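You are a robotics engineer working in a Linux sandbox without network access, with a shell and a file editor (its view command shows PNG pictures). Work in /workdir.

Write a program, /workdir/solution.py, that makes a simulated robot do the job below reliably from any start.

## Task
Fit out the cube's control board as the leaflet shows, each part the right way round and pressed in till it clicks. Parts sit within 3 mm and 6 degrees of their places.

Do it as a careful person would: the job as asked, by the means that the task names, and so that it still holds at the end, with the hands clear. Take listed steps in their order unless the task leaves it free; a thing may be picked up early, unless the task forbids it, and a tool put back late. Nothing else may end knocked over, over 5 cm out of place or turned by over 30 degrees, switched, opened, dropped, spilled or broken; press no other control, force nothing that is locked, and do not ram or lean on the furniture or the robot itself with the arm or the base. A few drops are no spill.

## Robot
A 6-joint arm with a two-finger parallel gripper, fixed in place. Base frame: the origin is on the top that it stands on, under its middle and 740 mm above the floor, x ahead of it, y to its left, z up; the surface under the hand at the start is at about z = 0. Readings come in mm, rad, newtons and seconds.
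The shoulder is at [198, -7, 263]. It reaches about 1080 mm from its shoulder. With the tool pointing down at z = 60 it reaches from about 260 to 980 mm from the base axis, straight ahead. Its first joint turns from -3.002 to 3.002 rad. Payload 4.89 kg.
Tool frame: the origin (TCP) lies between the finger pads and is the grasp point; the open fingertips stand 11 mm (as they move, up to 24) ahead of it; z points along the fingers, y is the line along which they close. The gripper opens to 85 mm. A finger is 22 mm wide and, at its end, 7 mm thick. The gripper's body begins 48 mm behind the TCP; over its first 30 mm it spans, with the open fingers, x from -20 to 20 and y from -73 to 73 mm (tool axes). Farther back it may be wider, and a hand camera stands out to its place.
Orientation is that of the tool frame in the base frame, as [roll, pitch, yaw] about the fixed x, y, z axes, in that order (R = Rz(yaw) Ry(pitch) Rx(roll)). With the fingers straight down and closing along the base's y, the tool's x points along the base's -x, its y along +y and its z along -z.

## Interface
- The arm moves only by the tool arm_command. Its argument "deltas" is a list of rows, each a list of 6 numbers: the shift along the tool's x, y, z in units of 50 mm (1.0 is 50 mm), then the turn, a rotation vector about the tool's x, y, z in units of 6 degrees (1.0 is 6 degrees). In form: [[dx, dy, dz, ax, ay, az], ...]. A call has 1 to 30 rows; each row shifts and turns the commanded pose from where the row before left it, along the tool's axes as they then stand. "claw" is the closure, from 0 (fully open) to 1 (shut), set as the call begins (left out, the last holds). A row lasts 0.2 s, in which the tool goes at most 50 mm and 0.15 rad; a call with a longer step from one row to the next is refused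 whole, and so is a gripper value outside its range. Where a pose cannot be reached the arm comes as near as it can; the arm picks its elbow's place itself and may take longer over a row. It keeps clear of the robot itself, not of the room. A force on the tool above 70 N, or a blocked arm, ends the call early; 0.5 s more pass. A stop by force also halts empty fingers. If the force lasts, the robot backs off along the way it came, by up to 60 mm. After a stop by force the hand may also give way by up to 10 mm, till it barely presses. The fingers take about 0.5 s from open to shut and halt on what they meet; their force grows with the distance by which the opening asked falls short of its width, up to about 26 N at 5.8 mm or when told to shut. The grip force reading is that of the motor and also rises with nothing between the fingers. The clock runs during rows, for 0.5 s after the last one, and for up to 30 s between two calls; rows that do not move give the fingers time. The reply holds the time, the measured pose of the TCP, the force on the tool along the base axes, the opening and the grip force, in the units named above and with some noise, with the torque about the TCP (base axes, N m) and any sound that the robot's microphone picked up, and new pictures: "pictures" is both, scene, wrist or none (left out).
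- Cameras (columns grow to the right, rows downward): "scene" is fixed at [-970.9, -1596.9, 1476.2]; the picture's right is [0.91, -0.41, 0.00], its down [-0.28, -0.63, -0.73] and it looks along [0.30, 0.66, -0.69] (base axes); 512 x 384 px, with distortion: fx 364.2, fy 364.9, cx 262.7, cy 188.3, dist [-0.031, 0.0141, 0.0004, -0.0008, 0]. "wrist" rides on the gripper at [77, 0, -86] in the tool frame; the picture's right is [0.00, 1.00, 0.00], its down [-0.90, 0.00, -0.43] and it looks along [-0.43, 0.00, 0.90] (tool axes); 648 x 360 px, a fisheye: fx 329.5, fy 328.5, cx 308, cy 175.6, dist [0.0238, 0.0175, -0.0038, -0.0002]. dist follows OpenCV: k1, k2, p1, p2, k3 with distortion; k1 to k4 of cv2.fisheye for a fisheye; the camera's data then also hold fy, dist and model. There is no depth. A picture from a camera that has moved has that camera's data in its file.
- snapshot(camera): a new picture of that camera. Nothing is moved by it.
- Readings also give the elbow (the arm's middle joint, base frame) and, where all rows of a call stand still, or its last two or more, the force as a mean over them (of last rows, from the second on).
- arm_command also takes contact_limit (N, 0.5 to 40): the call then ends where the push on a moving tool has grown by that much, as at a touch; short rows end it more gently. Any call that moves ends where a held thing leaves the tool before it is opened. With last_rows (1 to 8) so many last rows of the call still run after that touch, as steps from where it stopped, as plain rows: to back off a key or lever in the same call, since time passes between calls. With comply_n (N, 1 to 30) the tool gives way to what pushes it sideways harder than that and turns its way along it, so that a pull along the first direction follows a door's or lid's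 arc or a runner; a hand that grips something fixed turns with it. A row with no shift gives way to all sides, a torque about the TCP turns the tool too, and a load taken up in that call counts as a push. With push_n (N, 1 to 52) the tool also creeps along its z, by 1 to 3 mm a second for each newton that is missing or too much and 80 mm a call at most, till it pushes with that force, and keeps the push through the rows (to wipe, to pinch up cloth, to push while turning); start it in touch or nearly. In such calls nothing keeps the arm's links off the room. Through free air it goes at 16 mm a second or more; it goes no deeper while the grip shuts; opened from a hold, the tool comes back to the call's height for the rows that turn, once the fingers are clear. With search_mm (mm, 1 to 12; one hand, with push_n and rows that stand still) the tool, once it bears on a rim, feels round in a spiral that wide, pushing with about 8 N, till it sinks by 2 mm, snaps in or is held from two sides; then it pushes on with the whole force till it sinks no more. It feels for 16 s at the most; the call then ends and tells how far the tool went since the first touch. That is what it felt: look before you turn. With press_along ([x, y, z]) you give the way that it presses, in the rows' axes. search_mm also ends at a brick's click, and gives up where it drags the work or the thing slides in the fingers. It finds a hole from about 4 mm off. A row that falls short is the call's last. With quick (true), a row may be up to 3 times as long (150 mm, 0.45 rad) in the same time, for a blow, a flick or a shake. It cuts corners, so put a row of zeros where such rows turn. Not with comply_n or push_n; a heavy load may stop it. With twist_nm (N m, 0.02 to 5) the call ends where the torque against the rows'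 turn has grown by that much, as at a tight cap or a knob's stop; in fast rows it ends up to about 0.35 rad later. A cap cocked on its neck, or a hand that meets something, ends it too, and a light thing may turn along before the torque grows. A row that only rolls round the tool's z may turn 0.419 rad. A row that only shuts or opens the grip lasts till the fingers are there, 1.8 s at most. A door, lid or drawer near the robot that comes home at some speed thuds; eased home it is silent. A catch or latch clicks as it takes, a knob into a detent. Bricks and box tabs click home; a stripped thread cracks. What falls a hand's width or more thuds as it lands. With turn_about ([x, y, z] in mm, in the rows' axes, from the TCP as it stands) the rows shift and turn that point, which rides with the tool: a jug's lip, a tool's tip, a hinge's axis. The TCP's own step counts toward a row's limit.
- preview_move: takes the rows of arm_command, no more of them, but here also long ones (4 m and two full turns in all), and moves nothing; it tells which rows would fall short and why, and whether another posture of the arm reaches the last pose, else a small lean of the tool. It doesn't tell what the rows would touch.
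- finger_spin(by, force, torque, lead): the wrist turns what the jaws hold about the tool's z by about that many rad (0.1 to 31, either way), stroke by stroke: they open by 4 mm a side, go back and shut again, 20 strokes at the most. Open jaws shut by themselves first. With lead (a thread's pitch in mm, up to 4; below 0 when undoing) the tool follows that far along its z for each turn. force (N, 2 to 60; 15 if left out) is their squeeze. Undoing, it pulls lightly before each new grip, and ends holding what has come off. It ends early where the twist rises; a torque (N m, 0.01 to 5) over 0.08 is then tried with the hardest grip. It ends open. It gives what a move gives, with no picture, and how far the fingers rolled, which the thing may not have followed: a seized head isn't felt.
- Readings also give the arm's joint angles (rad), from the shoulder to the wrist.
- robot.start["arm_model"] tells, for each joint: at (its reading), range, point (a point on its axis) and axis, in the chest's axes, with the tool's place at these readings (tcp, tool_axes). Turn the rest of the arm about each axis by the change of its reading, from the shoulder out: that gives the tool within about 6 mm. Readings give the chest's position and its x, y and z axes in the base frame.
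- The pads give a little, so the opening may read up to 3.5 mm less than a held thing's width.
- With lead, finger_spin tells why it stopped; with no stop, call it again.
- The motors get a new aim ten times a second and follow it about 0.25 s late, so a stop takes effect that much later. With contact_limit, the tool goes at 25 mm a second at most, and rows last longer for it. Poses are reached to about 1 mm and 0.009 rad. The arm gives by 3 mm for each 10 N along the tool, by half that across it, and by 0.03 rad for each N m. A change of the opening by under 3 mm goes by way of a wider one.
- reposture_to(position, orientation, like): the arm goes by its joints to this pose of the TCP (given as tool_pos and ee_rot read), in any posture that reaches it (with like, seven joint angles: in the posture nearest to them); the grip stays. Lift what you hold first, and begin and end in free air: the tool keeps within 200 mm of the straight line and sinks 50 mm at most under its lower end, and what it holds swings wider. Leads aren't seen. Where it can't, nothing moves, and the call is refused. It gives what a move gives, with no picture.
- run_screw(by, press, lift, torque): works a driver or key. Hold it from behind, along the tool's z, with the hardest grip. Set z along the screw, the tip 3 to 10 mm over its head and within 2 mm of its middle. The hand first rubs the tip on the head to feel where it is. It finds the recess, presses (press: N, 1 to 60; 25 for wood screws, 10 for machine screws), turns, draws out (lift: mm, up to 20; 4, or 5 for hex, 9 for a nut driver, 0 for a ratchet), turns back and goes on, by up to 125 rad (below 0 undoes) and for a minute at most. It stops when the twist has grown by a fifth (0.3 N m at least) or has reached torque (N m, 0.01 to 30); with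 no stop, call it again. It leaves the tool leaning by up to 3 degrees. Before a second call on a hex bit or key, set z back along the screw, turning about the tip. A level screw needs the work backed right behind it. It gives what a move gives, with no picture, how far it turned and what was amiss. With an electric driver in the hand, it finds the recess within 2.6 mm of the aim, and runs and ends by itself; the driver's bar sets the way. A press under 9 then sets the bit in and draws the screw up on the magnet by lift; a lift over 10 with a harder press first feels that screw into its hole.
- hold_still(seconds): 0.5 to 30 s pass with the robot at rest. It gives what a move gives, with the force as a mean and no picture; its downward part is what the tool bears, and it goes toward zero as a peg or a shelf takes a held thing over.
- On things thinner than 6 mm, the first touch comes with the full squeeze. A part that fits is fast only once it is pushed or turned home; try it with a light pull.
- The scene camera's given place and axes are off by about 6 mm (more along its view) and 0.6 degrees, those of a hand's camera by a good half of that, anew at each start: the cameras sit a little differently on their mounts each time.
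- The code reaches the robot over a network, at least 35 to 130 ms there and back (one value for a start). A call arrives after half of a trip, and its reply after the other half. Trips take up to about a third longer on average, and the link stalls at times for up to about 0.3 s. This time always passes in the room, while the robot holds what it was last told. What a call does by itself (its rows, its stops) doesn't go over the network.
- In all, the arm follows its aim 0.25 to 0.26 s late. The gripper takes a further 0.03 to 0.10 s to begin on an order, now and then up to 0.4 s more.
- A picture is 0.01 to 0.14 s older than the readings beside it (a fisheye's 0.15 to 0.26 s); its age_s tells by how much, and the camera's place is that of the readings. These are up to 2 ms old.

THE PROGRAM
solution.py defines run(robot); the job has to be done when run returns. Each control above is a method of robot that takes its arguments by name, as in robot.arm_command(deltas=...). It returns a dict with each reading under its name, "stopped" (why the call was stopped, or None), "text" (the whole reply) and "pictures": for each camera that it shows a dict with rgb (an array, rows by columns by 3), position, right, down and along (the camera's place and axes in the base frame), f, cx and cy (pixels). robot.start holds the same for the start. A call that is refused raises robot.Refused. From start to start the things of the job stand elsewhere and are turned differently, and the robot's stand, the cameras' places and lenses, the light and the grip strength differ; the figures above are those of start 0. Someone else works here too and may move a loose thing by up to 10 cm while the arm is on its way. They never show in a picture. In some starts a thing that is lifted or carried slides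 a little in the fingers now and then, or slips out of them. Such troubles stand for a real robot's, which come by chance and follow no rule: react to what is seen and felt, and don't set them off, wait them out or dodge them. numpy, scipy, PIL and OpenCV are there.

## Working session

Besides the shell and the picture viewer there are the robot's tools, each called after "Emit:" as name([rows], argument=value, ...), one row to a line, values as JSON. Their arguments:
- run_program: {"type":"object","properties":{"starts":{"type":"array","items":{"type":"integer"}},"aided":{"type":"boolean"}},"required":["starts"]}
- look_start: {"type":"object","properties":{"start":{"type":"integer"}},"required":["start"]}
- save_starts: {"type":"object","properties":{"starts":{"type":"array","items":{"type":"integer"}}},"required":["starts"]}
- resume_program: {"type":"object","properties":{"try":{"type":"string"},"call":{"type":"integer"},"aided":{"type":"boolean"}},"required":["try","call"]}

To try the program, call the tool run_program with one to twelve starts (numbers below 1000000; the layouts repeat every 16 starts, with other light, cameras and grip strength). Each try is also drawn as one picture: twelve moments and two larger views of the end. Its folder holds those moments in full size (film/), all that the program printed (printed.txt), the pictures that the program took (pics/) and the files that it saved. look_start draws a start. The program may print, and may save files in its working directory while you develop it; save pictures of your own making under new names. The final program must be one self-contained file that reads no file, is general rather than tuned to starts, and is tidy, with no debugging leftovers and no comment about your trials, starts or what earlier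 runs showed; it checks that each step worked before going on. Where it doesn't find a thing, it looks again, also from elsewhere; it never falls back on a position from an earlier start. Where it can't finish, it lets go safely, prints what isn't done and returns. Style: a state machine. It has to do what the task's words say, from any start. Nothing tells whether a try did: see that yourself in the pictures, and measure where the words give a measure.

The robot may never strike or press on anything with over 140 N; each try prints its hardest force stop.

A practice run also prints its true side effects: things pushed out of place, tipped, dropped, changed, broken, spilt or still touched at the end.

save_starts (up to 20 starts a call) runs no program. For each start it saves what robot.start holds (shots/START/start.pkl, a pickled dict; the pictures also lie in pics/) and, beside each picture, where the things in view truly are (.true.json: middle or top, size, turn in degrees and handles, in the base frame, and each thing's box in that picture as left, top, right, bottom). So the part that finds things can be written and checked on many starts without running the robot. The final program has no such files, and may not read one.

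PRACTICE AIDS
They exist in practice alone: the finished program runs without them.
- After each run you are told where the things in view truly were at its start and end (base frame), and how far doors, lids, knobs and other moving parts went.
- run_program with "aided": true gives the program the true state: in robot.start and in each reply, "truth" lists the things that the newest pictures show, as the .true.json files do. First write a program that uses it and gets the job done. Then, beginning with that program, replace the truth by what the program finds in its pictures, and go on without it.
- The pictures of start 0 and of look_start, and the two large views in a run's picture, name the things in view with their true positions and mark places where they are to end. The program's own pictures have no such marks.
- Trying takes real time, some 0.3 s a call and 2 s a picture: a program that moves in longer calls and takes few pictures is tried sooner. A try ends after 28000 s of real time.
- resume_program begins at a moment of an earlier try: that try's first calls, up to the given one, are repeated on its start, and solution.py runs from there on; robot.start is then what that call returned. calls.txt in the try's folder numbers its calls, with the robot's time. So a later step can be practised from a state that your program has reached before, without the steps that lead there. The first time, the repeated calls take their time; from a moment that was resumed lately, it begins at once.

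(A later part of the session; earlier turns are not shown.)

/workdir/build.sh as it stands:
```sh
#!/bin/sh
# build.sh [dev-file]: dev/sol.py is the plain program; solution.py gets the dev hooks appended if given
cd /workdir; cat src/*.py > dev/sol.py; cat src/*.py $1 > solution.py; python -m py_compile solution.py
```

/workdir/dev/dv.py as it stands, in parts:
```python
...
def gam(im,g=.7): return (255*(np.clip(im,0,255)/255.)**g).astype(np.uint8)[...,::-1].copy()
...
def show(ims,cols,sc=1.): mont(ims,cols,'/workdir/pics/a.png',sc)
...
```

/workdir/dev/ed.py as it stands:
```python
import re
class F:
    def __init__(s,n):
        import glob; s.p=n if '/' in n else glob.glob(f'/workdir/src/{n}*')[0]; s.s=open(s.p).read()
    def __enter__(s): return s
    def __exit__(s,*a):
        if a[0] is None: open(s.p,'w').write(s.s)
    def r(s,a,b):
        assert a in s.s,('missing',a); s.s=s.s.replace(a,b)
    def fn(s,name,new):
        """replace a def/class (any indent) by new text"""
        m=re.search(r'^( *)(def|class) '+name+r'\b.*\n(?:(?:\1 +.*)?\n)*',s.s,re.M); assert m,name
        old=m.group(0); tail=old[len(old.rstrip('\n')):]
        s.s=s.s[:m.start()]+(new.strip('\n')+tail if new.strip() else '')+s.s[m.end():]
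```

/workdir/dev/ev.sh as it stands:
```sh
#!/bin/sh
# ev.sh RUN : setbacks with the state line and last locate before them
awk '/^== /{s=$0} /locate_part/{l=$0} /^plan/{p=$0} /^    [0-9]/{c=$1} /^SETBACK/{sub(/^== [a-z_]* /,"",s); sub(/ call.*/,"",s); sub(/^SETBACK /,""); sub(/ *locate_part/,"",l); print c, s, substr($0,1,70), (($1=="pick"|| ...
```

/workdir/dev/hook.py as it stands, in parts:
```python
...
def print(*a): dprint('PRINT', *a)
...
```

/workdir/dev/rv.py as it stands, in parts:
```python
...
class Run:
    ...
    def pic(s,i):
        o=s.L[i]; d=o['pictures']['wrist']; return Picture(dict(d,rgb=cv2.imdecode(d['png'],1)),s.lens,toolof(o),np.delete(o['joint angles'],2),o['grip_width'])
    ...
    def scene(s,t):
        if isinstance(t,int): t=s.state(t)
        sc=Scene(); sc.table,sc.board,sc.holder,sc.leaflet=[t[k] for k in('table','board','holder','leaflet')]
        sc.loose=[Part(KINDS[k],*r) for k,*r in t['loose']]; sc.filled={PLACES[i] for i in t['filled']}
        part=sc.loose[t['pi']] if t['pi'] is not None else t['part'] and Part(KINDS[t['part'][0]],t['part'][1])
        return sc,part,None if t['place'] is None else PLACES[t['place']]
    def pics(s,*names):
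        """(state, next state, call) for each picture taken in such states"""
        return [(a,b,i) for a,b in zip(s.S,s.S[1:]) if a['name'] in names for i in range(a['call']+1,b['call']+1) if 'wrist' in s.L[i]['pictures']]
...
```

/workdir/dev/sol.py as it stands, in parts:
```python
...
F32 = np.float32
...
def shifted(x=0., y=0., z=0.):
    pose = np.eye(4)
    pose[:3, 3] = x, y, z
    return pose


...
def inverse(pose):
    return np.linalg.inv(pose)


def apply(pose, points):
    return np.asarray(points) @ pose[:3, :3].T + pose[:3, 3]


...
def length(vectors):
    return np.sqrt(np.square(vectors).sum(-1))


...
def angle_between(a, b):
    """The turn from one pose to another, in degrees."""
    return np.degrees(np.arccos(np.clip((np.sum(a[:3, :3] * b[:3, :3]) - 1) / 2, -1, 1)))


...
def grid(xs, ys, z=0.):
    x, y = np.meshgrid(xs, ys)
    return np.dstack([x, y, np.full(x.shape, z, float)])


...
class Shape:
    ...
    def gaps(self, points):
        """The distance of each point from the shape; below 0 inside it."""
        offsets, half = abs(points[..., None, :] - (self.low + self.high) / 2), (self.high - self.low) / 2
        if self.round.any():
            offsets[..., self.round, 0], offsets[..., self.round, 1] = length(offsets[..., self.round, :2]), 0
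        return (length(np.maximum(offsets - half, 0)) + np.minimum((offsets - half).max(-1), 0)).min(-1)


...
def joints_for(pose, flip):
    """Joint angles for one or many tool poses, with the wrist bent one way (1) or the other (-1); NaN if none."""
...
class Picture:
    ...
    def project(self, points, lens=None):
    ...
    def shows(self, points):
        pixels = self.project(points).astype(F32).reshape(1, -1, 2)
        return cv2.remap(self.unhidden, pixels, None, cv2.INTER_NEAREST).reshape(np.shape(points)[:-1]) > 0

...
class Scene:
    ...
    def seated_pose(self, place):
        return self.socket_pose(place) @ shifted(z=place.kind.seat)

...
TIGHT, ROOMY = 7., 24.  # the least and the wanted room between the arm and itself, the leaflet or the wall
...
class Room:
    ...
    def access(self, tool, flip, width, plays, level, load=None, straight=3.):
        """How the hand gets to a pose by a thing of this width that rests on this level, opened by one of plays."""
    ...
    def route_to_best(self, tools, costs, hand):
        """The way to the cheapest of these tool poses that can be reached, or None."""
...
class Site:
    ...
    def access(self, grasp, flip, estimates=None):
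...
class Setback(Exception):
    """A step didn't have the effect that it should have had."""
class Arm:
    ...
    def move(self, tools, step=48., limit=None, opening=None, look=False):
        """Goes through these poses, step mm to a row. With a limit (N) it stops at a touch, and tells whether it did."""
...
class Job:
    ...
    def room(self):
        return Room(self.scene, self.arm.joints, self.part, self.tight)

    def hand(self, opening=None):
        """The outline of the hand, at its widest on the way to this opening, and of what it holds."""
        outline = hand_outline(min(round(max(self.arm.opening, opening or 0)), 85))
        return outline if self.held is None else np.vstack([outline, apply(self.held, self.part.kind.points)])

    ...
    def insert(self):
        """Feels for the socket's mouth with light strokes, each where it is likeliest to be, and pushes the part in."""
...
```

```bash
cd /workdir/dev; cat > /tmp/e.py <<'EOF'
import sys; sys.path.insert(0,'/workdir/dev')
from ed import F
with F('70') as f:
    f.r("np.where(bite > 2.4,", "np.where(bite > (3.4 if kind.stiff else 2.4),")
with F('50') as f:
    f.r('''    def socket_holding(self, part):''', '''    def is_fitted(self, part):
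        return any(place.kind.shape.gaps(apply(inverse(self.seated_pose(place)), part.middle)) < 0 for place in self.filled)

    def socket_holding(self, part):''')
with F('90') as f:
    f.r("self.overviews, self.close_ups, self.trail, self.leads = [], [], [], []", "self.overviews, self.close_ups, self.leads, self.trail, self.last_route = [], [], [], [], []")
    f.fn('view', '''
    def travel(self, find_route, **options):
        """Takes a route through free air; where there is none from here, the empty hand first goes back the way it came."""
        arm, route = self.arm, find_route(self.room())
        if route is None and self.last_route and self.held is None:
            reached = np.argmin([length((tool - arm.tool)[:3, 3]) + angle_between(tool, arm.tool) for tool in self.last_route])
            way_back, self.last_route = self.last_route[:max(reached, 1)][::-1], []
            arm.move(way_back)
            route = find_route(self.room())
        if route is None:
            raise Setback('there is no free way')
        self.last_route = [arm.tool] + route
        arm.move(route, **options)

    def view(self, tools, costs):
        """Takes a picture from the best of these poses."""
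        opening = 85 if self.held is None else None
        self.travel(lambda room: room.route_to_best(tools, costs, self.hand(opening)), opening=opening, look=True)
        return self.arm.picture
''')
    f.r("""        route = self.room().route(joints_for(shifted(*access.way[0]) @ access.tool, access.flip), self.hand(opening), self.held is not None)
        if route is None:
            raise Setback('there is no free way')
        self.arm.move(route, opening=opening, look=look)
""", """        goal = joints_for(shifted(*access.way[0]) @ access.tool, access.flip)
        self.travel(lambda room: room.route(goal, self.hand(opening), self.held is not None), opening=opening, look=look)
""")
    f.r("""        if found.quality > min(.05 * len(self.close_ups), .15) - .02:
            part.pose, part.doubt, part.quality, part.area = found.pose, found.doubt, found.quality, found.area
        elif part.quality < .3:
            scene.loose.remove(part)
            scene.false_leads.append(part.middle)
""", """        if found.quality > min(.05 * len(self.close_ups), .15) - .02 and not scene.is_fitted(found):
            part.pose, part.doubt, part.quality, part.area = found.pose, found.doubt, max(found.quality, part.quality), found.area
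        elif part.quality < .3:
            scene.loose.remove(part)
            scene.false_leads.append(part.middle)
            self.part = None
""")
    f.r("""        self.scene.filled.add(self.place)
        print(""", """        self.scene.filled.add(self.place)
        self.tight = TIGHT
        print(""")
EOF
python /tmp/e.py; cd /workdir; ./build.sh dev/hook.py
```

```text
(no output)
```

```bash
cd /workdir/dev; cat > /tmp/e.py <<'EOF'
import sys; sys.path.insert(0,'/workdir/dev')
from ed import F
with F('90') as f:
    f.r("""        elif part.quality < .3:
""", """        elif found.quality > -.2 and len(self.close_ups) == 1:
            return False
        elif part.quality < .3:
""")
EOF
python /tmp/e.py; cd /workdir; ./build.sh dev/hook.py
```

```text
(no output)
```

Emit:
run_program(starts=[16,17,18,20,21,22,23,24,25,26,27,28])

```text
start 16: the program ran to its end; ended at 1273 s after 401 calls; force stops 0; side effects: none; picture: runs/028_start16/film.png
truly, at the start (base frame, mm): control board middle [300.0, -480.0, 19.0], turned -90.0 degrees; black processor module middle [224.0, -192.0, 7.0], turned 36.0 degrees; green regulator module middle [34.0, -428.0, 11.0], turned 64.0 degrees; purple gyro module middle [378.0, -272.0, 7.0], turned 97.0 degrees; blue radio module middle [328.0, -128.0, 7.0], turned -108.0 degrees; white display module middle [426.0, -91.0, 8.0], turned 124.0 degrees; red driver module middle [392.0, -195.0, 13.0], turned -21.0 degrees; red driver module middle [147.0, -234.0, 13.0], turned -48.0 degrees; red driver module middle [284.0, -265.0, 13.0], turned -58.0 degrees; yellow fuse middle [376.0, -700.0, 2.0], turned 127.0 degrees; yellow fuse middle [427.0, -414.0, 2.0], turned -37.0 degrees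; yellow fuse middle [197.0, -713.0, 12.0], turned 106.0 degrees; green terminal block middle [80.0, -764.0, 12.0], turned 114.0 degrees; green terminal block middle [159.0, -713.0, 12.0], turned 11.0 degrees; green terminal block middle [444.0, -923.0, 7.0], turned -48.0 degrees; orange terminal block middle [184.0, -451.0, 7.0], turned 129.0 degrees
truly, at the end (base frame, mm): control board middle [306.0, -450.0, 19.0], turned -90.0 degrees; black processor module middle [292.0, -522.0, 24.0], turned -91.0 degrees; green regulator module middle [318.0, -472.0, 28.0], turned -90.0 degrees; purple gyro module middle [252.0, -472.0, 23.0], turned -91.0 degrees; blue radio module middle [352.0, -572.0, 24.0], turned -90.0 degrees; white display module middle [257.0, -569.0, 24.0], turned -90.0 degrees; red driver module middle [298.0, -420.0, 29.0], turned -90.0 degrees; red driver module middle [298.0, -374.0, 29.0], turned -90.0 degrees; red driver module middle [298.0, -328.0, 29.0], turned -90.0 degrees; yellow fuse middle [342.0, -420.0, 27.0], turned -89.0 degrees; green terminal block middle [373.0, -375.0, 29.0], turned -90.0 degrees; green terminal block middle [373.0, -421.0, 29.0], turned -90.0 degrees; orange terminal block middle [373.0, -473.0, 29.0], turned -90.0 degrees; teal relay middle [367.0, -523.0, 29.0], turned -91.0 degrees; grey knob middle [248.0, -420.0, 35.0], turned -51.0 degrees; grey knob middle [248.0, -328.0, 35.0], turned -102.0 degrees
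open [] real 1682 calls 402 t 1273.4 cpu 257

start 17: the program ran to its end; ended at 1266 s after 366 calls; force stops 0; side effects: none; picture: runs/028_start17/film.png
truly, at the start (base frame, mm): control board middle [300.0, 420.0, 19.0], turned -90.0 degrees; black processor module middle [372.0, 769.0, 7.0], turned -88.0 degrees; green regulator module middle [253.0, 832.0, 11.0], turned -173.0 degrees; blue radio module middle [350.0, 857.0, 7.0], turned 6.0 degrees; white display module middle [513.0, 742.0, 8.0], turned 102.0 degrees; red driver module middle [309.0, 617.0, 13.0], turned 3.0 degrees; red driver module middle [393.0, 638.0, 13.0], turned -12.0 degrees; red driver module middle [306.0, 705.0, 13.0], turned 76.0 degrees; yellow fuse middle [118.0, 488.0, 2.0], turned 24.0 degrees; yellow fuse middle [159.0, 351.0, 2.0], turned 55.0 degrees; yellow fuse middle [252.0, 156.0, 16.0], turned 114.0 degrees; green terminal block middle [486.0, 42.0, 12.0], turned -7.0 degrees; green terminal block middle [103.0, 280.0, 12.0], turned 156.0 degrees; green terminal block middle [388.0, 140.0, 7.0], turned -79.0 degrees; orange terminal block middle [507.0, 134.0, 7.0], turned 123.0 degrees; teal relay middle [425.0, 14.0, 13.0], turned 44.0 degrees
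truly, at the end (base frame, mm): control board middle [299.0, 419.0, 19.0], turned -90.0 degrees; black processor module middle [285.0, 347.0, 25.0], turned -90.0 degrees; green regulator module middle [312.0, 397.0, 29.0], turned -90.0 degrees; purple gyro module middle [245.0, 397.0, 24.0], turned -90.0 degrees; blue radio module middle [346.0, 298.0, 24.0], turned -90.0 degrees; white display module middle [251.0, 300.0, 24.0], turned -90.0 degrees; red driver module middle [291.0, 541.0, 29.0], turned -90.0 degrees; red driver module middle [291.0, 495.0, 29.0], turned -90.0 degrees; red driver module middle [291.0, 449.0, 29.0], turned -90.0 degrees; green terminal block middle [366.0, 495.0, 29.0], turned -90.0 degrees; green terminal block middle [366.0, 449.0, 29.0], turned -90.0 degrees; green terminal block middle [366.0, 541.0, 29.0], turned -90.0 degrees; orange terminal block middle [366.0, 397.0, 29.0], turned -90.0 degrees; teal relay middle [361.0, 347.0, 29.0], turned -90.0 degrees; grey knob middle [241.0, 541.0, 35.0], turned 57.0 degrees; grey knob middle [241.0, 449.0, 35.0], turned 31.0 degrees
open [] real 1700 calls 367 t 1265.8 cpu 241

start 18: the program ran to its end; ended at 1012 s after 335 calls; force stops 0; side effects: none; picture: runs/028_start18/film.png
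truly, at the start (base frame, mm): control board middle [540.0, -262.0, 19.0], turned 45.0 degrees; black processor module middle [548.0, 50.0, 7.0], turned 76.0 degrees; green regulator module middle [328.0, 44.0, 11.0], turned -119.0 degrees; purple gyro module middle [433.0, 216.0, 7.0], turned -24.0 degrees; blue radio module middle [474.0, 297.0, 7.0], turned -21.0 degrees; white display module middle [247.0, -5.0, 8.0], turned -54.0 degrees; red driver module middle [410.0, 4.0, 13.0], turned 177.0 degrees; red driver module middle [331.0, -102.0, 13.0], turned -2.0 degrees; red driver module middle [392.0, -129.0, 13.0], turned 153.0 degrees; yellow fuse middle [911.0, -220.0, 2.0], turned -29.0 degrees; yellow fuse middle [634.0, -403.0, 2.0], turned -23.0 degrees; yellow fuse middle [596.0, -518.0, 2.0], turned -20.0 degrees; green terminal block middle [883.0, -251.0, 12.0], turned 97.0 degrees; green terminal block middle [888.0, -386.0, 7.0], turned -158.0 degrees; green terminal block middle [731.0, -215.0, 7.0], turned -77.0 degrees; orange terminal block middle [619.0, 16.0, 7.0], turned -162.0 degrees
truly, at the end (base frame, mm): control board middle [539.0, -262.0, 19.0], turned 45.0 degrees; black processor module middle [600.0, -221.0, 24.0], turned 45.0 degrees; green regulator module middle [547.0, -238.0, 28.0], turned 45.0 degrees; purple gyro module middle [593.0, -285.0, 23.0], turned 45.0 degrees; blue radio module middle [593.0, -144.0, 24.0], turned 45.0 degrees; white display module middle [657.0, -212.0, 24.0], turned 44.0 degrees; red driver module middle [523.0, -289.0, 29.0], turned 45.0 degrees; red driver module middle [458.0, -353.0, 29.0], turned 45.0 degrees; red driver module middle [491.0, -321.0, 29.0], turned 45.0 degrees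; yellow fuse middle [493.0, -257.0, 27.0], turned 44.0 degrees; yellow fuse middle [427.0, -322.0, 27.0], turned -132.0 degrees; yellow fuse middle [460.0, -290.0, 27.0], turned 43.0 degrees; green terminal block middle [438.0, -268.0, 29.0], turned 45.0 degrees; green terminal block middle [405.0, -300.0, 29.0], turned 46.0 degrees; green terminal block middle [471.0, -235.0, 29.0], turned 44.0 degrees; orange terminal block middle [508.0, -199.0, 29.0], turned 45.0 degrees
open [] real 1373 calls 336 t 1012.2 cpu 165

start 20: the program ran to its end; ended at 1072 s after 338 calls; force stops 0; side effects: none; picture: runs/028_start20/film.png
truly, at the start (base frame, mm): control board middle [480.0, 300.0, 19.0], turned 0.0 degrees; black processor module middle [271.0, 321.0, 7.0], turned -13.0 degrees; green regulator module middle [215.0, 230.0, 11.0], turned 168.0 degrees; purple gyro module middle [197.0, 419.0, 7.0], turned -36.0 degrees; blue radio module middle [73.0, 360.0, 7.0], turned 89.0 degrees; white display module middle [53.0, 423.0, 8.0], turned 38.0 degrees; red driver module middle [69.0, 244.0, 13.0], turned 115.0 degrees; red driver module middle [274.0, 205.0, 13.0], turned -147.0 degrees; red driver module middle [465.0, 119.0, 13.0], turned 163.0 degrees; yellow fuse middle [515.0, 427.0, 2.0], turned -123.0 degrees; yellow fuse middle [544.0, 123.0, 2.0], turned 21.0 degrees; yellow fuse middle [747.0, 318.0, 12.0], turned 10.0 degrees; green terminal block middle [760.0, 92.0, 12.0], turned -138.0 degrees; green terminal block middle [789.0, 205.0, 7.0], turned -67.0 degrees; orange terminal block middle [486.0, 62.0, 7.0], turned -60.0 degrees; teal relay middle [858.0, 334.0, 13.0], turned 12.0 degrees
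truly, at the end (base frame, mm): control board middle [480.0, 300.0, 19.0], turned 0.0 degrees; black processor module middle [552.0, 286.0, 24.0], turned 0.0 degrees; green regulator module middle [501.0, 312.0, 28.0], turned 0.0 degrees; purple gyro module middle [502.0, 246.0, 23.0], turned 0.0 degrees; blue radio module middle [600.0, 346.0, 25.0], turned 0.0 degrees; white display module middle [599.0, 252.0, 24.0], turned 0.0 degrees; red driver module middle [404.0, 292.0, 29.0], turned 0.0 degrees; red driver module middle [358.0, 291.0, 29.0], turned 0.0 degrees; red driver module middle [450.0, 292.0, 29.0], turned 0.0 degrees; yellow fuse middle [404.0, 335.0, 27.0], turned -179.0 degrees; yellow fuse middle [358.0, 335.0, 27.0], turned -179.0 degrees; yellow fuse middle [450.0, 336.0, 27.0], turned -180.0 degrees; green terminal block middle [449.0, 367.0, 29.0], turned 0.0 degrees; green terminal block middle [403.0, 367.0, 29.0], turned 0.0 degrees; green terminal block middle [357.0, 366.0, 29.0], turned 0.0 degrees; orange terminal block middle [501.0, 367.0, 29.0], turned 1.0 degrees
open [] real 1491 calls 339 t 1072.1 cpu 201

start 21: the program ran to its end; ended at 1151 s after 378 calls; force stops 0; side effects: none; picture: runs/028_start21/film.png
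truly, at the start (base frame, mm): control board middle [516.0, -134.0, 19.0], turned -49.0 degrees; black processor module middle [344.0, 39.0, 7.0], turned 3.0 degrees; green regulator module middle [287.0, -27.0, 11.0], turned -171.0 degrees; purple gyro module middle [383.0, 107.0, 7.0], turned -67.0 degrees; blue radio module middle [370.0, 179.0, 7.0], turned -161.0 degrees; white display module middle [459.0, 125.0, 8.0], turned -130.0 degrees; red driver module middle [491.0, 177.0, 13.0], turned 169.0 degrees; red driver module middle [432.0, 313.0, 13.0], turned 4.0 degrees; red driver module middle [410.0, -225.0, 13.0], turned 20.0 degrees; yellow fuse middle [407.0, -357.0, 2.0], turned -71.0 degrees; yellow fuse middle [897.0, -239.0, 2.0], turned 176.0 degrees; green terminal block middle [846.0, -220.0, 12.0], turned 86.0 degrees; green terminal block middle [929.0, -132.0, 7.0], turned -146.0 degrees; green terminal block middle [537.0, -339.0, 7.0], turned 56.0 degrees; orange terminal block middle [716.0, -227.0, 7.0], turned -30.0 degrees; teal relay middle [760.0, -486.0, 13.0], turned 167.0 degrees
truly, at the end (base frame, mm): control board middle [515.0, -133.0, 19.0], turned -48.0 degrees; black processor module middle [553.0, -196.0, 24.0], turned -48.0 degrees; green regulator module middle [539.0, -142.0, 28.0], turned -49.0 degrees; purple gyro module middle [490.0, -186.0, 23.0], turned -48.0 degrees; blue radio module middle [630.0, -193.0, 24.0], turned -49.0 degrees; white display module middle [559.0, -254.0, 24.0], turned -48.0 degrees; red driver module middle [489.0, -116.0, 29.0], turned -48.0 degrees; red driver module middle [459.0, -82.0, 29.0], turned -49.0 degrees; red driver module middle [428.0, -48.0, 29.0], turned -48.0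 degrees; yellow fuse middle [522.0, -87.0, 27.0], turned 129.0 degrees; green terminal block middle [545.0, -66.0, 29.0], turned -49.0 degrees; green terminal block middle [515.0, -32.0, 29.0], turned -48.0 degrees; orange terminal block middle [580.0, -105.0, 29.0], turned -48.0 degrees; teal relay middle [610.0, -146.0, 29.0], turned -49.0 degrees; grey knob middle [452.0, -149.0, 35.0], turned 6.0 degrees; grey knob middle [421.0, -115.0, 35.0], turned 94.0 degrees
open [] real 1499 calls 379 t 1150.7 cpu 180

start 22: the program ran to its end; ended at 1735 s after 464 calls; force stops 0; side effects: none; picture: runs/028_start22/film.png
truly, at the start (base frame, mm): control board middle [300.0, -430.0, 19.0], turned -90.0 degrees; black processor module middle [317.0, -6.0, 7.0], turned -32.0 degrees; green regulator module middle [359.0, -118.0, 11.0], turned 127.0 degrees; purple gyro module middle [228.0, -178.0, 7.0], turned -115.0 degrees; blue radio module middle [487.0, -5.0, 7.0], turned 154.0 degrees; white display module middle [392.0, -33.0, 8.0], turned -15.0 degrees; red driver module middle [424.0, -129.0, 13.0], turned -80.0 degrees; red driver module middle [340.0, -202.0, 13.0], turned -46.0 degrees; red driver module middle [401.0, -197.0, 13.0], turned -128.0 degrees; yellow fuse middle [112.0, -375.0, 2.0], turned -98.0 degrees; yellow fuse middle [114.0, -536.0, 2.0], turned -43.0 degrees; yellow fuse middle [45.0, -593.0, 2.0], turned -111.0 degrees; green terminal block middle [411.0, -628.0, 12.0], turned 70.0 degrees; green terminal block middle [190.0, -529.0, 7.0], turned 43.0 degrees; green terminal block middle [350.0, -685.0, 7.0], turned -58.0 degrees; orange terminal block middle [379.0, -730.0, 7.0], turned -177.0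 degrees
truly, at the end (base frame, mm): control board middle [300.0, -429.0, 19.0], turned -90.0 degrees; black processor module middle [286.0, -501.0, 24.0], turned -90.0 degrees; green regulator module middle [312.0, -451.0, 28.0], turned -90.0 degrees; purple gyro module middle [246.0, -452.0, 23.0], turned -90.0 degrees; blue radio module middle [346.0, -550.0, 24.0], turned -90.0 degrees; white display module middle [252.0, -549.0, 24.0], turned -90.0 degrees; red driver module middle [292.0, -307.0, 29.0], turned -90.0 degrees; red driver module middle [292.0, -353.0, 29.0], turned -90.0 degrees; red driver module middle [292.0, -399.0, 29.0], turned -90.0 degrees; yellow fuse middle [336.0, -400.0, 27.0], turned 89.0 degrees; green terminal block middle [367.0, -353.0, 29.0], turned -90.0 degrees; green terminal block middle [367.0, -399.0, 29.0], turned -90.0 degrees; orange terminal block middle [367.0, -451.0, 29.0], turned -90.0 degrees; teal relay middle [362.0, -501.0, 30.0], turned -90.0 degrees; grey knob middle [242.0, -400.0, 35.0], turned 131.0 degrees; grey knob middle [242.0, -308.0, 35.0], turned 85.0 degrees
open [] real 2074 calls 465 t 1734.5 cpu 429

start 23: the program ran to its end; ended at 1046 s after 317 calls; force stops 0; side effects: none; picture: runs/028_start23/film.png
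truly, at the start (base frame, mm): control board middle [473.0, 86.0, 19.0], turned 139.0 degrees; black processor module middle [535.0, 297.0, 7.0], turned 20.0 degrees; green regulator module middle [602.0, 255.0, 11.0], turned 31.0 degrees; purple gyro module middle [845.0, 347.0, 7.0], turned 58.0 degrees; blue radio module middle [692.0, 159.0, 7.0], turned -163.0 degrees; white display module middle [645.0, 208.0, 8.0], turned 41.0 degrees; red driver module middle [854.0, 214.0, 13.0], turned 113.0 degrees; red driver module middle [741.0, 254.0, 13.0], turned -118.0 degrees; red driver module middle [741.0, 337.0, 13.0], turned -52.0 degrees; yellow fuse middle [227.0, 101.0, 2.0], turned -32.0 degrees; yellow fuse middle [409.0, -53.0, 2.0], turned 103.0 degrees; yellow fuse middle [390.0, -298.0, 2.0], turned 154.0 degrees; green terminal block middle [377.0, -139.0, 12.0], turned 55.0 degrees; green terminal block middle [491.0, -113.0, 7.0], turned 116.0 degrees; orange terminal block middle [441.0, -211.0, 7.0], turned 161.0 degrees; teal relay middle [430.0, -145.0, 13.0], turned -51.0 degrees
truly, at the end (base frame, mm): control board middle [472.0, 86.0, 19.0], turned 139.0 degrees; black processor module middle [428.0, 145.0, 24.0], turned 139.0 degrees; green regulator module middle [448.0, 92.0, 28.0], turned 139.0 degrees; purple gyro module middle [491.0, 141.0, 23.0], turned 139.0 degrees; blue radio module middle [351.0, 132.0, 24.0], turned 140.0 degrees; white display module middle [415.0, 201.0, 24.0], turned 139.0 degrees; red driver module middle [569.0, 12.0, 29.0], turned 138.0 degrees; red driver module middle [500.0, 73.0, 29.0], turned 139.0 degrees; red driver module middle [535.0, 42.0, 29.0], turned 139.0 degrees; yellow fuse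 middle [471.0, 39.0, 27.0], turned 137.0 degrees; yellow fuse middle [506.0, 9.0, 27.0], turned 139.0 degrees; yellow fuse middle [541.0, -21.0, 27.0], turned 140.0 degrees; green terminal block middle [485.0, -14.0, 29.0], turned 139.0 degrees; green terminal block middle [520.0, -45.0, 29.0], turned 139.0 degrees; orange terminal block middle [412.0, 51.0, 29.0], turned 137.0 degrees; teal relay middle [378.0, 87.0, 29.0], turned 139.0 degrees
open [] real 1412 calls 318 t 1046.2 cpu 180

start 24: the program ran to its end; ended at 1346 s after 351 calls; force stops 0; side effects: none; picture: runs/028_start24/film.png
truly, at the start (base frame, mm): control board middle [398.0, -177.0, 19.0], turned 107.0 degrees; black processor module middle [796.0, -95.0, 7.0], turned -96.0 degrees; green regulator module middle [648.0, -277.0, 11.0], turned -119.0 degrees; purple gyro module middle [615.0, -370.0, 7.0], turned 142.0 degrees; blue radio module middle [688.0, -532.0, 7.0], turned 129.0 degrees; white display module middle [721.0, -335.0, 8.0], turned 28.0 degrees; red driver module middle [689.0, -415.0, 13.0], turned -89.0 degrees; red driver module middle [559.0, -391.0, 13.0], turned -75.0 degrees; red driver module middle [796.0, -358.0, 13.0], turned -65.0 degrees; yellow fuse middle [195.0, -81.0, 2.0], turned 115.0 degrees; yellow fuse middle [167.0, -531.0, 2.0], turned -140.0 degrees; yellow fuse middle [226.0, -257.0, 2.0], turned -112.0 degrees; green terminal block middle [201.0, -396.0, 12.0], turned -89.0 degrees; green terminal block middle [181.0, -373.0, 7.0], turned -21.0 degrees; green terminal block middle [77.0, -379.0, 7.0], turned 109.0 degrees; orange terminal block middle [100.0, -420.0, 7.0], turned -85.0 degrees
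truly, at the end (base frame, mm): control board middle [397.0, -177.0, 19.0], turned 107.0 degrees; black processor module middle [389.0, -104.0, 24.0], turned 107.0 degrees; green regulator module middle [379.0, -159.0, 28.0], turned 108.0 degrees; purple gyro module middle [442.0, -140.0, 23.0], turned 107.0 degrees; blue radio module middle [317.0, -75.0, 24.0], turned 107.0 degrees; white display module middle [408.0, -49.0, 24.0], turned 107.0 degrees; red driver module middle [414.0, -203.0, 29.0], turned 107.0 degrees; red driver module middle [441.0, -291.0, 29.0], turned 107.0 degrees; red driver module middle [427.0, -247.0, 29.0], turned 108.0 degrees; yellow fuse middle [385.0, -260.0, 27.0], turned 109.0 degrees; yellow fuse middle [372.0, -216.0, 27.0], turned 106.0 degrees; yellow fuse middle [399.0, -304.0, 27.0], turned 109.0 degrees; green terminal block middle [356.0, -269.0, 29.0], turned 107.0 degrees; green terminal block middle [369.0, -313.0, 29.0], turned 108.0 degrees; green terminal block middle [342.0, -225.0, 29.0], turned 107.0 degrees; orange terminal block middle [327.0, -175.0, 29.0], turned 107.0 degrees
open [] real 1832 calls 352 t 1345.5 cpu 368

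start 25: the program ran to its end; ended at 1288 s after 413 calls; force stops 0; side effects: none; picture: runs/028_start25/film.png
truly, at the start (base frame, mm): control board middle [478.0, -42.0, 19.0], turned -41.0 degrees; black processor module middle [201.0, -23.0, 7.0], turned -117.0 degrees; green regulator module middle [333.0, -153.0, 11.0], turned -153.0 degrees; purple gyro module middle [307.0, 119.0, 7.0], turned -91.0 degrees; blue radio module middle [303.0, 326.0, 7.0], turned 79.0 degrees; white display module middle [253.0, -92.0, 8.0], turned -33.0 degrees; red driver module middle [176.0, 156.0, 13.0], turned 148.0 degrees; red driver module middle [312.0, 243.0, 13.0], turned 89.0 degrees; red driver module middle [221.0, 237.0, 13.0], turned -48.0 degrees; yellow fuse middle [713.0, -191.0, 2.0], turned 162.0 degrees; yellow fuse middle [842.0, -238.0, 2.0], turned 96.0 degrees; yellow fuse middle [629.0, -223.0, 12.0], turned 148.0 degrees; green terminal block middle [648.0, -134.0, 12.0], turned -164.0 degrees; green terminal block middle [525.0, -340.0, 12.0], turned -53.0 degrees; green terminal block middle [706.0, -105.0, 7.0], turned 39.0 degrees; orange terminal block middle [594.0, -170.0, 7.0], turned -101.0 degrees
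truly, at the end (base frame, mm): control board middle [477.0, -42.0, 19.0], turned -41.0 degrees; black processor module middle [522.0, -100.0, 24.0], turned -41.0 degrees; green regulator module middle [502.0, -48.0, 28.0], turned -41.0 degrees; purple gyro module middle [458.0, -97.0, 23.0], turned -42.0 degrees; blue radio module middle [598.0, -88.0, 24.0], turned -42.0 degrees; white display module middle [535.0, -157.0, 24.0], turned -41.0 degrees; red driver module middle [449.0, -29.0, 29.0], turned -41.0 degrees; red driver module middle [380.0, 32.0, 29.0], turned -41.0 degrees; red driver module middle [414.0, 1.0, 29.0], turned -40.0 degrees; yellow fuse middle [478.0, 4.0, 27.0], turned -41.0 degrees; yellow fuse middle [409.0, 65.0, 27.0], turned -41.0 degrees; green terminal block middle [498.0, 28.0, 29.0], turned -41.0 degrees; green terminal block middle [429.0, 88.0, 29.0], turned -41.0 degrees; orange terminal block middle [537.0, -6.0, 29.0], turned -41.0 degrees; teal relay middle [572.0, -43.0, 29.0], turned -41.0 degrees; grey knob middle [416.0, -66.0, 35.0], turned 20.0 degrees
open [] real 1735 calls 414 t 1288.2 cpu 257

start 26: the program ran to its end; ended at 1178 s after 378 calls; force stops 0; side effects: none; picture: runs/028_start26/film.png
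truly, at the start (base frame, mm): control board middle [330.0, -394.0, 19.0], turned -88.0 degrees; black processor module middle [231.0, -152.0, 7.0], turned -86.0 degrees; green regulator module middle [384.0, -164.0, 11.0], turned -124.0 degrees; purple gyro module middle [327.0, -187.0, 7.0], turned -3.0 degrees; blue radio module middle [430.0, 69.0, 7.0], turned -60.0 degrees; white display module middle [399.0, -94.0, 8.0], turned 118.0 degrees; red driver module middle [368.0, 3.0, 13.0], turned -165.0 degrees; red driver module middle [339.0, 63.0, 13.0], turned 8.0 degrees; red driver module middle [94.0, -407.0, 13.0], turned 42.0 degrees; yellow fuse middle [172.0, -522.0, 2.0], turned 42.0 degrees; yellow fuse middle [409.0, -777.0, 2.0], turned -106.0 degrees; yellow fuse middle [395.0, -584.0, 2.0], turned -55.0 degrees; green terminal block middle [73.0, -684.0, 12.0], turned -52.0 degrees; green terminal block middle [94.0, -741.0, 7.0], turned 52.0 degrees; green terminal block middle [182.0, -611.0, 7.0], turned 74.0 degrees; orange terminal block middle [478.0, -699.0, 7.0], turned 179.0 degrees
truly, at the end (base frame, mm): control board middle [330.0, -394.0, 19.0], turned -88.0 degrees; black processor module middle [318.0, -466.0, 24.0], turned -88.0 degrees; green regulator module middle [343.0, -415.0, 28.0], turned -88.0 degrees; purple gyro module middle [277.0, -418.0, 23.0], turned -88.0 degrees; blue radio module middle [380.0, -513.0, 24.0], turned -88.0 degrees; white display module middle [286.0, -515.0, 24.0], turned -88.0 degrees; red driver module middle [317.0, -272.0, 29.0], turned -88.0 degrees; red driver module middle [320.0, -364.0, 29.0], turned -88.0 degrees; red driver module middle [319.0, -318.0, 29.0], turned -88.0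 degrees; yellow fuse middle [361.0, -270.0, 27.0], turned 93.0 degrees; yellow fuse middle [365.0, -363.0, 27.0], turned 90.0 degrees; green terminal block middle [394.0, -315.0, 29.0], turned -88.0 degrees; green terminal block middle [395.0, -361.0, 29.0], turned -86.0 degrees; orange terminal block middle [397.0, -413.0, 29.0], turned -88.0 degrees; teal relay middle [395.0, -463.0, 30.0], turned -88.0 degrees; grey knob middle [267.0, -274.0, 35.0], turned -13.0 degrees
open [] real 1554 calls 379 t 1177.7 cpu 207

start 27: the program ran to its end; ended at 1013 s after 321 calls; force stops 0; side effects: none; picture: runs/028_start27/film.png
truly, at the start (base frame, mm): control board middle [499.0, -197.0, 19.0], turned -94.0 degrees; black processor module middle [292.0, -2.0, 7.0], turned -41.0 degrees; green regulator module middle [354.0, -40.0, 11.0], turned -41.0 degrees; purple gyro module middle [302.0, 187.0, 7.0], turned 166.0 degrees; blue radio module middle [278.0, 251.0, 7.0], turned -88.0 degrees; white display module middle [451.0, 102.0, 8.0], turned -102.0 degrees; red driver module middle [386.0, 53.0, 13.0], turned 25.0 degrees; red driver module middle [542.0, 243.0, 13.0], turned -44.0 degrees; red driver module middle [417.0, 159.0, 13.0], turned 64.0 degrees; yellow fuse middle [772.0, -233.0, 2.0], turned 97.0 degrees; green terminal block middle [787.0, -404.0, 12.0], turned -97.0 degrees; green terminal block middle [948.0, -314.0, 7.0], turned -144.0 degrees; green terminal block middle [926.0, -196.0, 7.0], turned 64.0 degrees; orange terminal block middle [596.0, -416.0, 7.0], turned 135.0 degrees; teal relay middle [698.0, -460.0, 13.0], turned -58.0 degrees; grey knob middle [853.0, -210.0, 8.0], turned 128.0 degrees
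truly, at the end (base frame, mm): control board middle [499.0, -197.0, 19.0], turned -93.0 degrees; black processor module middle [481.0, -268.0, 24.0], turned -93.0 degrees; green regulator module middle [510.0, -220.0, 28.0], turned -93.0 degrees; purple gyro module middle [444.0, -216.0, 23.0], turned -93.0 degrees; blue radio module middle [538.0, -321.0, 24.0], turned -93.0 degrees; white display module middle [444.0, -313.0, 24.0], turned -93.0 degrees; red driver module middle [493.0, -167.0, 29.0], turned -93.0 degrees; red driver module middle [496.0, -121.0, 29.0], turned -94.0 degrees; red driver module middle [498.0, -75.0, 29.0], turned -94.0 degrees; yellow fuse middle [540.0, -124.0, 27.0], turned -95.0 degrees; yellow fuse middle [542.0, -78.0, 27.0], turned -92.0 degrees; green terminal block middle [573.0, -79.0, 29.0], turned -93.0 degrees; green terminal block middle [568.0, -171.0, 29.0], turned -94.0 degrees; orange terminal block middle [565.0, -223.0, 29.0], turned -93.0 degrees; teal relay middle [557.0, -273.0, 29.0], turned -94.0 degrees; grey knob middle [443.0, -164.0, 35.0], turned -14.0 degrees
open [] real 1344 calls 322 t 1013.0 cpu 151

start 28: the program ran to its end; ended at 1045 s after 338 calls; force stops 0; side effects: none; picture: runs/028_start28/film.png
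truly, at the start (base frame, mm): control board middle [540.0, -118.0, 19.0], turned -46.0 degrees; black processor module middle [323.0, 51.0, 7.0], turned 147.0 degrees; green regulator module middle [287.0, -100.0, 11.0], turned -101.0 degrees; purple gyro module middle [363.0, 123.0, 7.0], turned 105.0 degrees; blue radio module middle [445.0, 118.0, 7.0], turned 22.0 degrees; white display module middle [459.0, -284.0, 8.0], turned -42.0 degrees; red driver module middle [536.0, 272.0, 13.0], turned -89.0 degrees; red driver module middle [442.0, 246.0, 13.0], turned 15.0 degrees; red driver module middle [331.0, 168.0, 13.0], turned -11.0 degrees; yellow fuse middle [873.0, -343.0, 2.0], turned -92.0 degrees; yellow fuse middle [903.0, -311.0, 2.0], turned -22.0 degrees; yellow fuse middle [413.0, -231.0, 2.0], turned -151.0 degrees; green terminal block middle [555.0, -357.0, 12.0], turned 138.0 degrees; green terminal block middle [866.0, -181.0, 7.0], turned -126.0 degrees; green terminal block middle [750.0, -222.0, 7.0], turned 74.0 degrees; orange terminal block middle [527.0, -401.0, 7.0], turned -2.0 degrees
truly, at the end (base frame, mm): control board middle [539.0, -118.0, 19.0], turned -46.0 degrees; black processor module middle [579.0, -180.0, 24.0], turned -46.0 degrees; green regulator module middle [563.0, -126.0, 28.0], turned -46.0 degrees; purple gyro module middle [515.0, -171.0, 23.0], turned -46.0 degrees; blue radio module middle [656.0, -173.0, 24.0], turned -46.0 degrees; white display module middle [587.0, -237.0, 24.0], turned -46.0 degrees; red driver module middle [512.0, -102.0, 29.0], turned -46.0 degrees; red driver module middle [480.0, -69.0, 29.0], turned -47.0 degrees; yellow fuse middle [544.0, -72.0, 27.0], turned 131.0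 degrees; yellow fuse middle [512.0, -39.0, 27.0], turned -47.0 degrees; yellow fuse middle [480.0, -6.0, 27.0], turned 132.0 degrees; green terminal block middle [566.0, -50.0, 29.0], turned -46.0 degrees; green terminal block middle [502.0, 16.0, 29.0], turned -46.0 degrees; green terminal block middle [534.0, -17.0, 29.0], turned -45.0 degrees; orange terminal block middle [602.0, -88.0, 29.0], turned -46.0 degrees; teal relay middle [633.0, -127.0, 30.0], turned -46.0 degrees
open [] real 1339 calls 339 t 1045.2 cpu 160
```

```bash
cd /workdir; ls runs/028_start16 runs/028_start16/film; ls runs/028_start16/pics | tail -4; cat runs/028_start16/printed.txt | tail -5 | cut -c1-300; for r in 16 17 18 20 21 22 23 24 25 26 27 28; do echo "## $r snaps $(grep -o snap runs/028_start$r/dev.txt | wc -l) pops $(grep -o ' pop' runs/028_start$r/dev.txt | wc -l) thud $(grep -o 'thud' runs/028_start$r/dev.txt | wc -l) nudges $(grep -c plan_nudge runs/028_start$r/dev.txt) inspect $(grep -c '== inspect' runs/028_start$r/dev.txt)"; sh dev/ev.sh 028_start$r | cut -c1-150; done
```

```text
runs/028_start16:
calls.txt
dev.txt
film
film.png
log.pkl
pics
printed.txt
solution.py
states.pkl

runs/028_start16/film:
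00_0s.png
01_57s.png
02_107s.png
03_157s.png
04_228s.png
05_287s.png
06_407s.png
07_504s.png
08_714s.png
09_986s.png
10_1107s.png
11_1273s.png
452_wrist.json
452_wrist.png
453_wrist.json
453_wrist.png
open [] real 1682 calls 402 t 1273.4 cpu 257
## 16 snaps 19 pops 0 thud 0 nudges 1 inspect 1
59 (2, 'regulator') insert the hand met something on its way down 
64 (2, 'regulator') set_down the hand met something on its way down 
68 (2, 'regulator') set_down the hand met something on its way down 
72 (2, 'regulator') set_down the hand met something on its way down 
76 (2, 'regulator') set_down the hand met something on its way down 
80 (2, 'regulator') set_down the hand met something on its way down 
85 (2, 'regulator') set_down the hand met something on its way down 
89 (2, 'regulator') set_down the hand met something on its way down 
92 (2, 'regulator') set_down stopped in row 11: the held thing left the tool; the commande 
192 (8, 'fuse') release the fuse does not stand in its socket 
216 (9, 'fuse') release the fuse does not stand in its socket 
365 (16, 'knob') release the knob does not stand in its socket 
## 17 snaps 19 pops 0 thud 0 nudges 3 inspect 1
80 (3, 'display') carry stopped in row 28: the held thing left the tool; the commanded p 
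## 18 snaps 19 pops 0 thud 0 nudges 0 inspect 1
## 20 snaps 19 pops 0 thud 0 nudges 0 inspect 1
299 (16, 'knob') release the knob does not stand in its socket 
## 21 snaps 19 pops 0 thud 0 nudges 0 inspect 1
145 (8, 'fuse') release the fuse does not stand in its socket 
## 22 snaps 19 pops 0 thud 0 nudges 0 inspect 1
34 (1, 'gyro') pick the fingers did not close on the part  ([228.2, -177.8, 6.7], -114.3, 'tilt', 0, 'q', 0.67, 2)
36 (1, 'gyro') look the gyro is not where it was seen  ([207.2, -181.6, 9.8], 28.5, 'tilt', 48, 'q', -0.93, 1)
177 (8, 'fuse') release the fuse does not stand in its socket 
## 23 snaps 19 pops 0 thud 0 nudges 0 inspect 1
150 (9, 'fuse') release the fuse does not stand in its socket 
178 (10, 'fuse') carry stopped in row 15: the held thing left the tool; the commanded p 
## 24 snaps 19 pops 0 thud 0 nudges 1 inspect 1
93 (6, 'driver') carry stopped in row 16: the held thing left the tool; the commanded p 
275 (15, 'orange block') pick there is no free way  ([100.4, -420.0, 6.9], -85.3, 'tilt', 90, 'q', 0.75, 1)
278 (15, 'orange block') pick there is no free way  ([100.7, -420.1, 6.9], -85.2, 'tilt', 90, 'q', 0.72, 2)
281 (15, 'orange block') pick there is no free way  ([100.7, -420.1, 6.9], -85.3, 'tilt', 90, 'q', 0.73, 2)
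332 (18, 'knob') pick the arm fell short of a pose  ([68.3, -569.6, 7.9], -14.6, 'tilt', 0, 'q', 0.58, 2)
## 25 snaps 20 pops 1 thud 0 nudges 0 inspect 1
34 (0, 'processor') carry stopped in row 8: the held thing left the tool; the commanded po 
41 (0, 'processor') pick the fingers did not get down beside the part  ([373.3, -252.1, 7.1], 175.9, 'tilt', 180, 'q', 0.7, 2)
79 (1, 'gyro') pick the fingers did not close on the part  ([306.9, 119.4, 6.7], -91.3, 'tilt', 0, 'q', 0.69, 2)
81 (1, 'gyro') look the gyro is not where it was seen  ([317.1, 91.9, 10.7], -6.4, 'tilt', 67, 'q', -0.91, 1)
223 (9, 'fuse') set_down stopped in row 16: the held thing left the tool; the commande 
## 26 snaps 19 pops 0 thud 0 nudges 0 inspect 1
125 (8, 'fuse') insert stopped in row 5: the held thing left the tool; the commanded p 
236 (13, 'green block') set_down stopped in row 12: the held thing left the tool; the commande 
260 (14, 'relay') carry stopped in row 9: the held thing left the tool; the commanded po 
323 (16, 'knob') carry the part has slid too far in the fingers 
## 27 snaps 19 pops 0 thud 0 nudges 0 inspect 1
62 (3, 'display') look the display is not where it was seen  ([450.0, 123.5, 17.4], -77.8, 'tilt', 72, 'q', -0.94, 1)
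## 28 snaps 19 pops 0 thud 0 nudges 0 inspect 1
```

```bash
cd /workdir/dev; cat > t_final.py <<'EOF'
from rv import *
# t_final.py RUNINDEX : rectified board from the inspection pictures of each try
ims=[]
for d in sorted(glob.glob(f'/workdir/runs/{sys.argv[1]}_start*'))[int(sys.argv[2]):int(sys.argv[3])]:
    R=Run(d.split('/')[-1]); t=R.S[-1]; P=[R.pic(i) for _,_,i in R.pics('inspect')]
    pts=apply(t['board'],grid(np.arange(-155,155,.5),np.arange(95,-95,-.5),30)); best=np.zeros(pts.shape[:2]); im=np.zeros(pts.shape,np.uint8)
    for p in P:
        px=p.project(pts).astype(F32); c=cv2.remap(gam(p.data['rgb']),px,None,cv2.INTER_CUBIC); l=p.eye-pts; s=p.shows(pts)*l[...,2]/length(l)
        im[s>best]=c[s>best]; best=np.maximum(best,s)
    cv2.putText(im,d.split('/')[-1],(2,14),0,.5,(0,0,255)); ims.append(im)
show(ims,3,.8)
EOF
python t_final.py 028 0 12; cd ..; awk '/^    [0-9]/{c=$1} c>=48&&c<=70' runs/028_start16/dev.txt | grep -v '^PRINT' | cut -c1-150
```

```text
    48 186.4 3  [251.1, -471.1, 75.1] [0.5, 0.5, -0.2] w 0.1    
== choose (1, 'gyro') call 48 cpu 45
== search (2, 'regulator') call 48 cpu 45
    49 193.3 27  [123.1, -562.4, 221.5] [-0.16, -0.07, 0.49] w 85.1 PIC   
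== choose (2, 'regulator') call 49 cpu 47
== look (2, 'regulator') call 49 cpu 47
    50 200.7 28  [80.0, -462.1, 106.4] [-0.3, -0.2, -0.6] w 85.1    
    51 203.4 11  [66.0, -429.1, 69.3] [-0.03, -0.27, -0.21] w 85.1 PIC   
   locate_part ([34.2, -427.9, 11.1], 63.9, 'tilt', 0, 'q', 0.64, 1)
== make_plan (2, 'regulator') call 51 cpu 49
plan direct 3.0 flip 1 lean 20.0 20.0 w 27.8 h 6.5 open 41.8 34.8 way 3 3
== pick (2, 'regulator') call 51 cpu 49
    52 210.7 26  [37.0, -428.9, 83.8] [-0.29, -0.15, 0.01] w 42.5 PIC   
   locate_part ([34.1, -428.1, 11.1], 64.2, 'tilt', 0, 'q', 0.68, 2)
    53 215.4 10 L6 [36.9, -428.3, 37.8] [0.5, -0.8, 0.0] w 42.5    
    54 216.9 5 L3 [36.4, -430.7, 31.9] [-1.3, 0.0, 0.3] w 42.5    
    55 218.1 2  [36.5, -430.6, 31.8] [0.03, -0.03, 0.11] w 27.9    
== lift (2, 'regulator') call 55 cpu 51
    56 219.4 4  [37.3, -428.2, 82.9] [-0.2, 0.2, -0.1] w 27.9    
== carry (2, 'regulator') call 56 cpu 51
    57 226.2 28  [281.2, -469.1, 88.0] [0.0, 0.1, 0.4] w 27.9    
    58 228.0 6  [314.0, -472.1, 83.5] [0.11, 0.09, 0.12] w 27.9 PIC   
   slide_in_hand 0
   track_board [-0.3, -0.2, 0.0, 0.0, 0.0, -0.1]
== insert (2, 'regulator') call 58 cpu 52
    59 230.1 5 L6 [313.9, -473.1, 66.7] [-0.2, 0.6, 1.5] w 8.3  stopped in row 5:  
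SETBACK insert the hand met something on its way down
== recover (2, 'regulator') call 59 cpu 52
    60 231.0 2  [313.8, -473.1, 66.7] [-0.77, 0.76, 1.05] w 8.3    
    61 231.9 2  [314.9, -472.8, 84.0] [-0.2, -0.7, 0.3] w 8.3    
== set_down (2, 'regulator') call 61 cpu 52
    62 239.1 28  [146.9, -390.6, 101.4] [-0.4, -1.0, -0.1] w 8.0    
    63 240.8 6  [124.0, -380.9, 83.4] [0.6, -0.4, -0.7] w 8.0    
    64 243.1 9 L6 [123.4, -379.7, 49.0] [0.6, -0.2, 0.6] w 8.0  stopped in row 9:  
SETBACK set_down the hand met something on its way down
== recover (2, 'regulator') call 64 cpu 53
    65 244.0 2  [123.4, -379.8, 49.0] [0.1, -0.15, 0.11] w 8.0    
    66 245.2 3  [124.4, -381.4, 84.3] [-0.3, 0.5, 0.4] w 8.0    
== set_down (2, 'regulator') call 66 cpu 53
    67 248.8 11  [62.3, -621.4, 83.1] [-0.1, 0.0, 0.0] w 8.0    
    68 251.1 9 L6 [63.2, -620.1, 48.2] [0.2, -0.3, 0.5] w 8.0  stopped in row 9:  
SETBACK set_down the hand met something on its way down
== recover (2, 'regulator') call 68 cpu 54
    69 252.1 2  [63.3, -620.2, 48.5] [-0.14, 0.0, 0.1] w 8.0    
    70 253.2 3  [62.6, -620.8, 83.0] [-0.2, -0.2, -1.0] w 8.0    
== set_down (2, 'regulator') call 70 cpu 54Traceback (most recent call last):
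  File "/workdir/dev/t_final.py", line 8, in <module>
    px=p.project(pts).astype(F32); c=cv2.remap(gam(p.data['rgb']),px,None,cv2.INTER_CUBIC); l=p.eye-pts; s=p.shows(pts)*l[...,2]/length(l)
                                                                                                           ~~~~~~~^^^^^
  File "/workdir/dev/sol.py", line 473, in shows
    return cv2.remap(self.unhidden, pixels, None, cv2.INTER_NEAREST).reshape(np.shape(points)[:-1]) > 0
           ~~~~~~~~~^^^^^^^^^^^^^^^^^^^^^^^^^^^^^^^^^^^^^^^^^^^^^^^^
cv2.error: OpenCV(4.12.0) /io/opencv/modules/imgproc/src/imgwarp.cpp:1713: error: (-215:Assertion failed) dst.cols < SHRT_MAX && dst.rows < SHRT_MAX && src.cols < SHRT_MAX && src.rows < SHRT_MAX in function 'remap'
```

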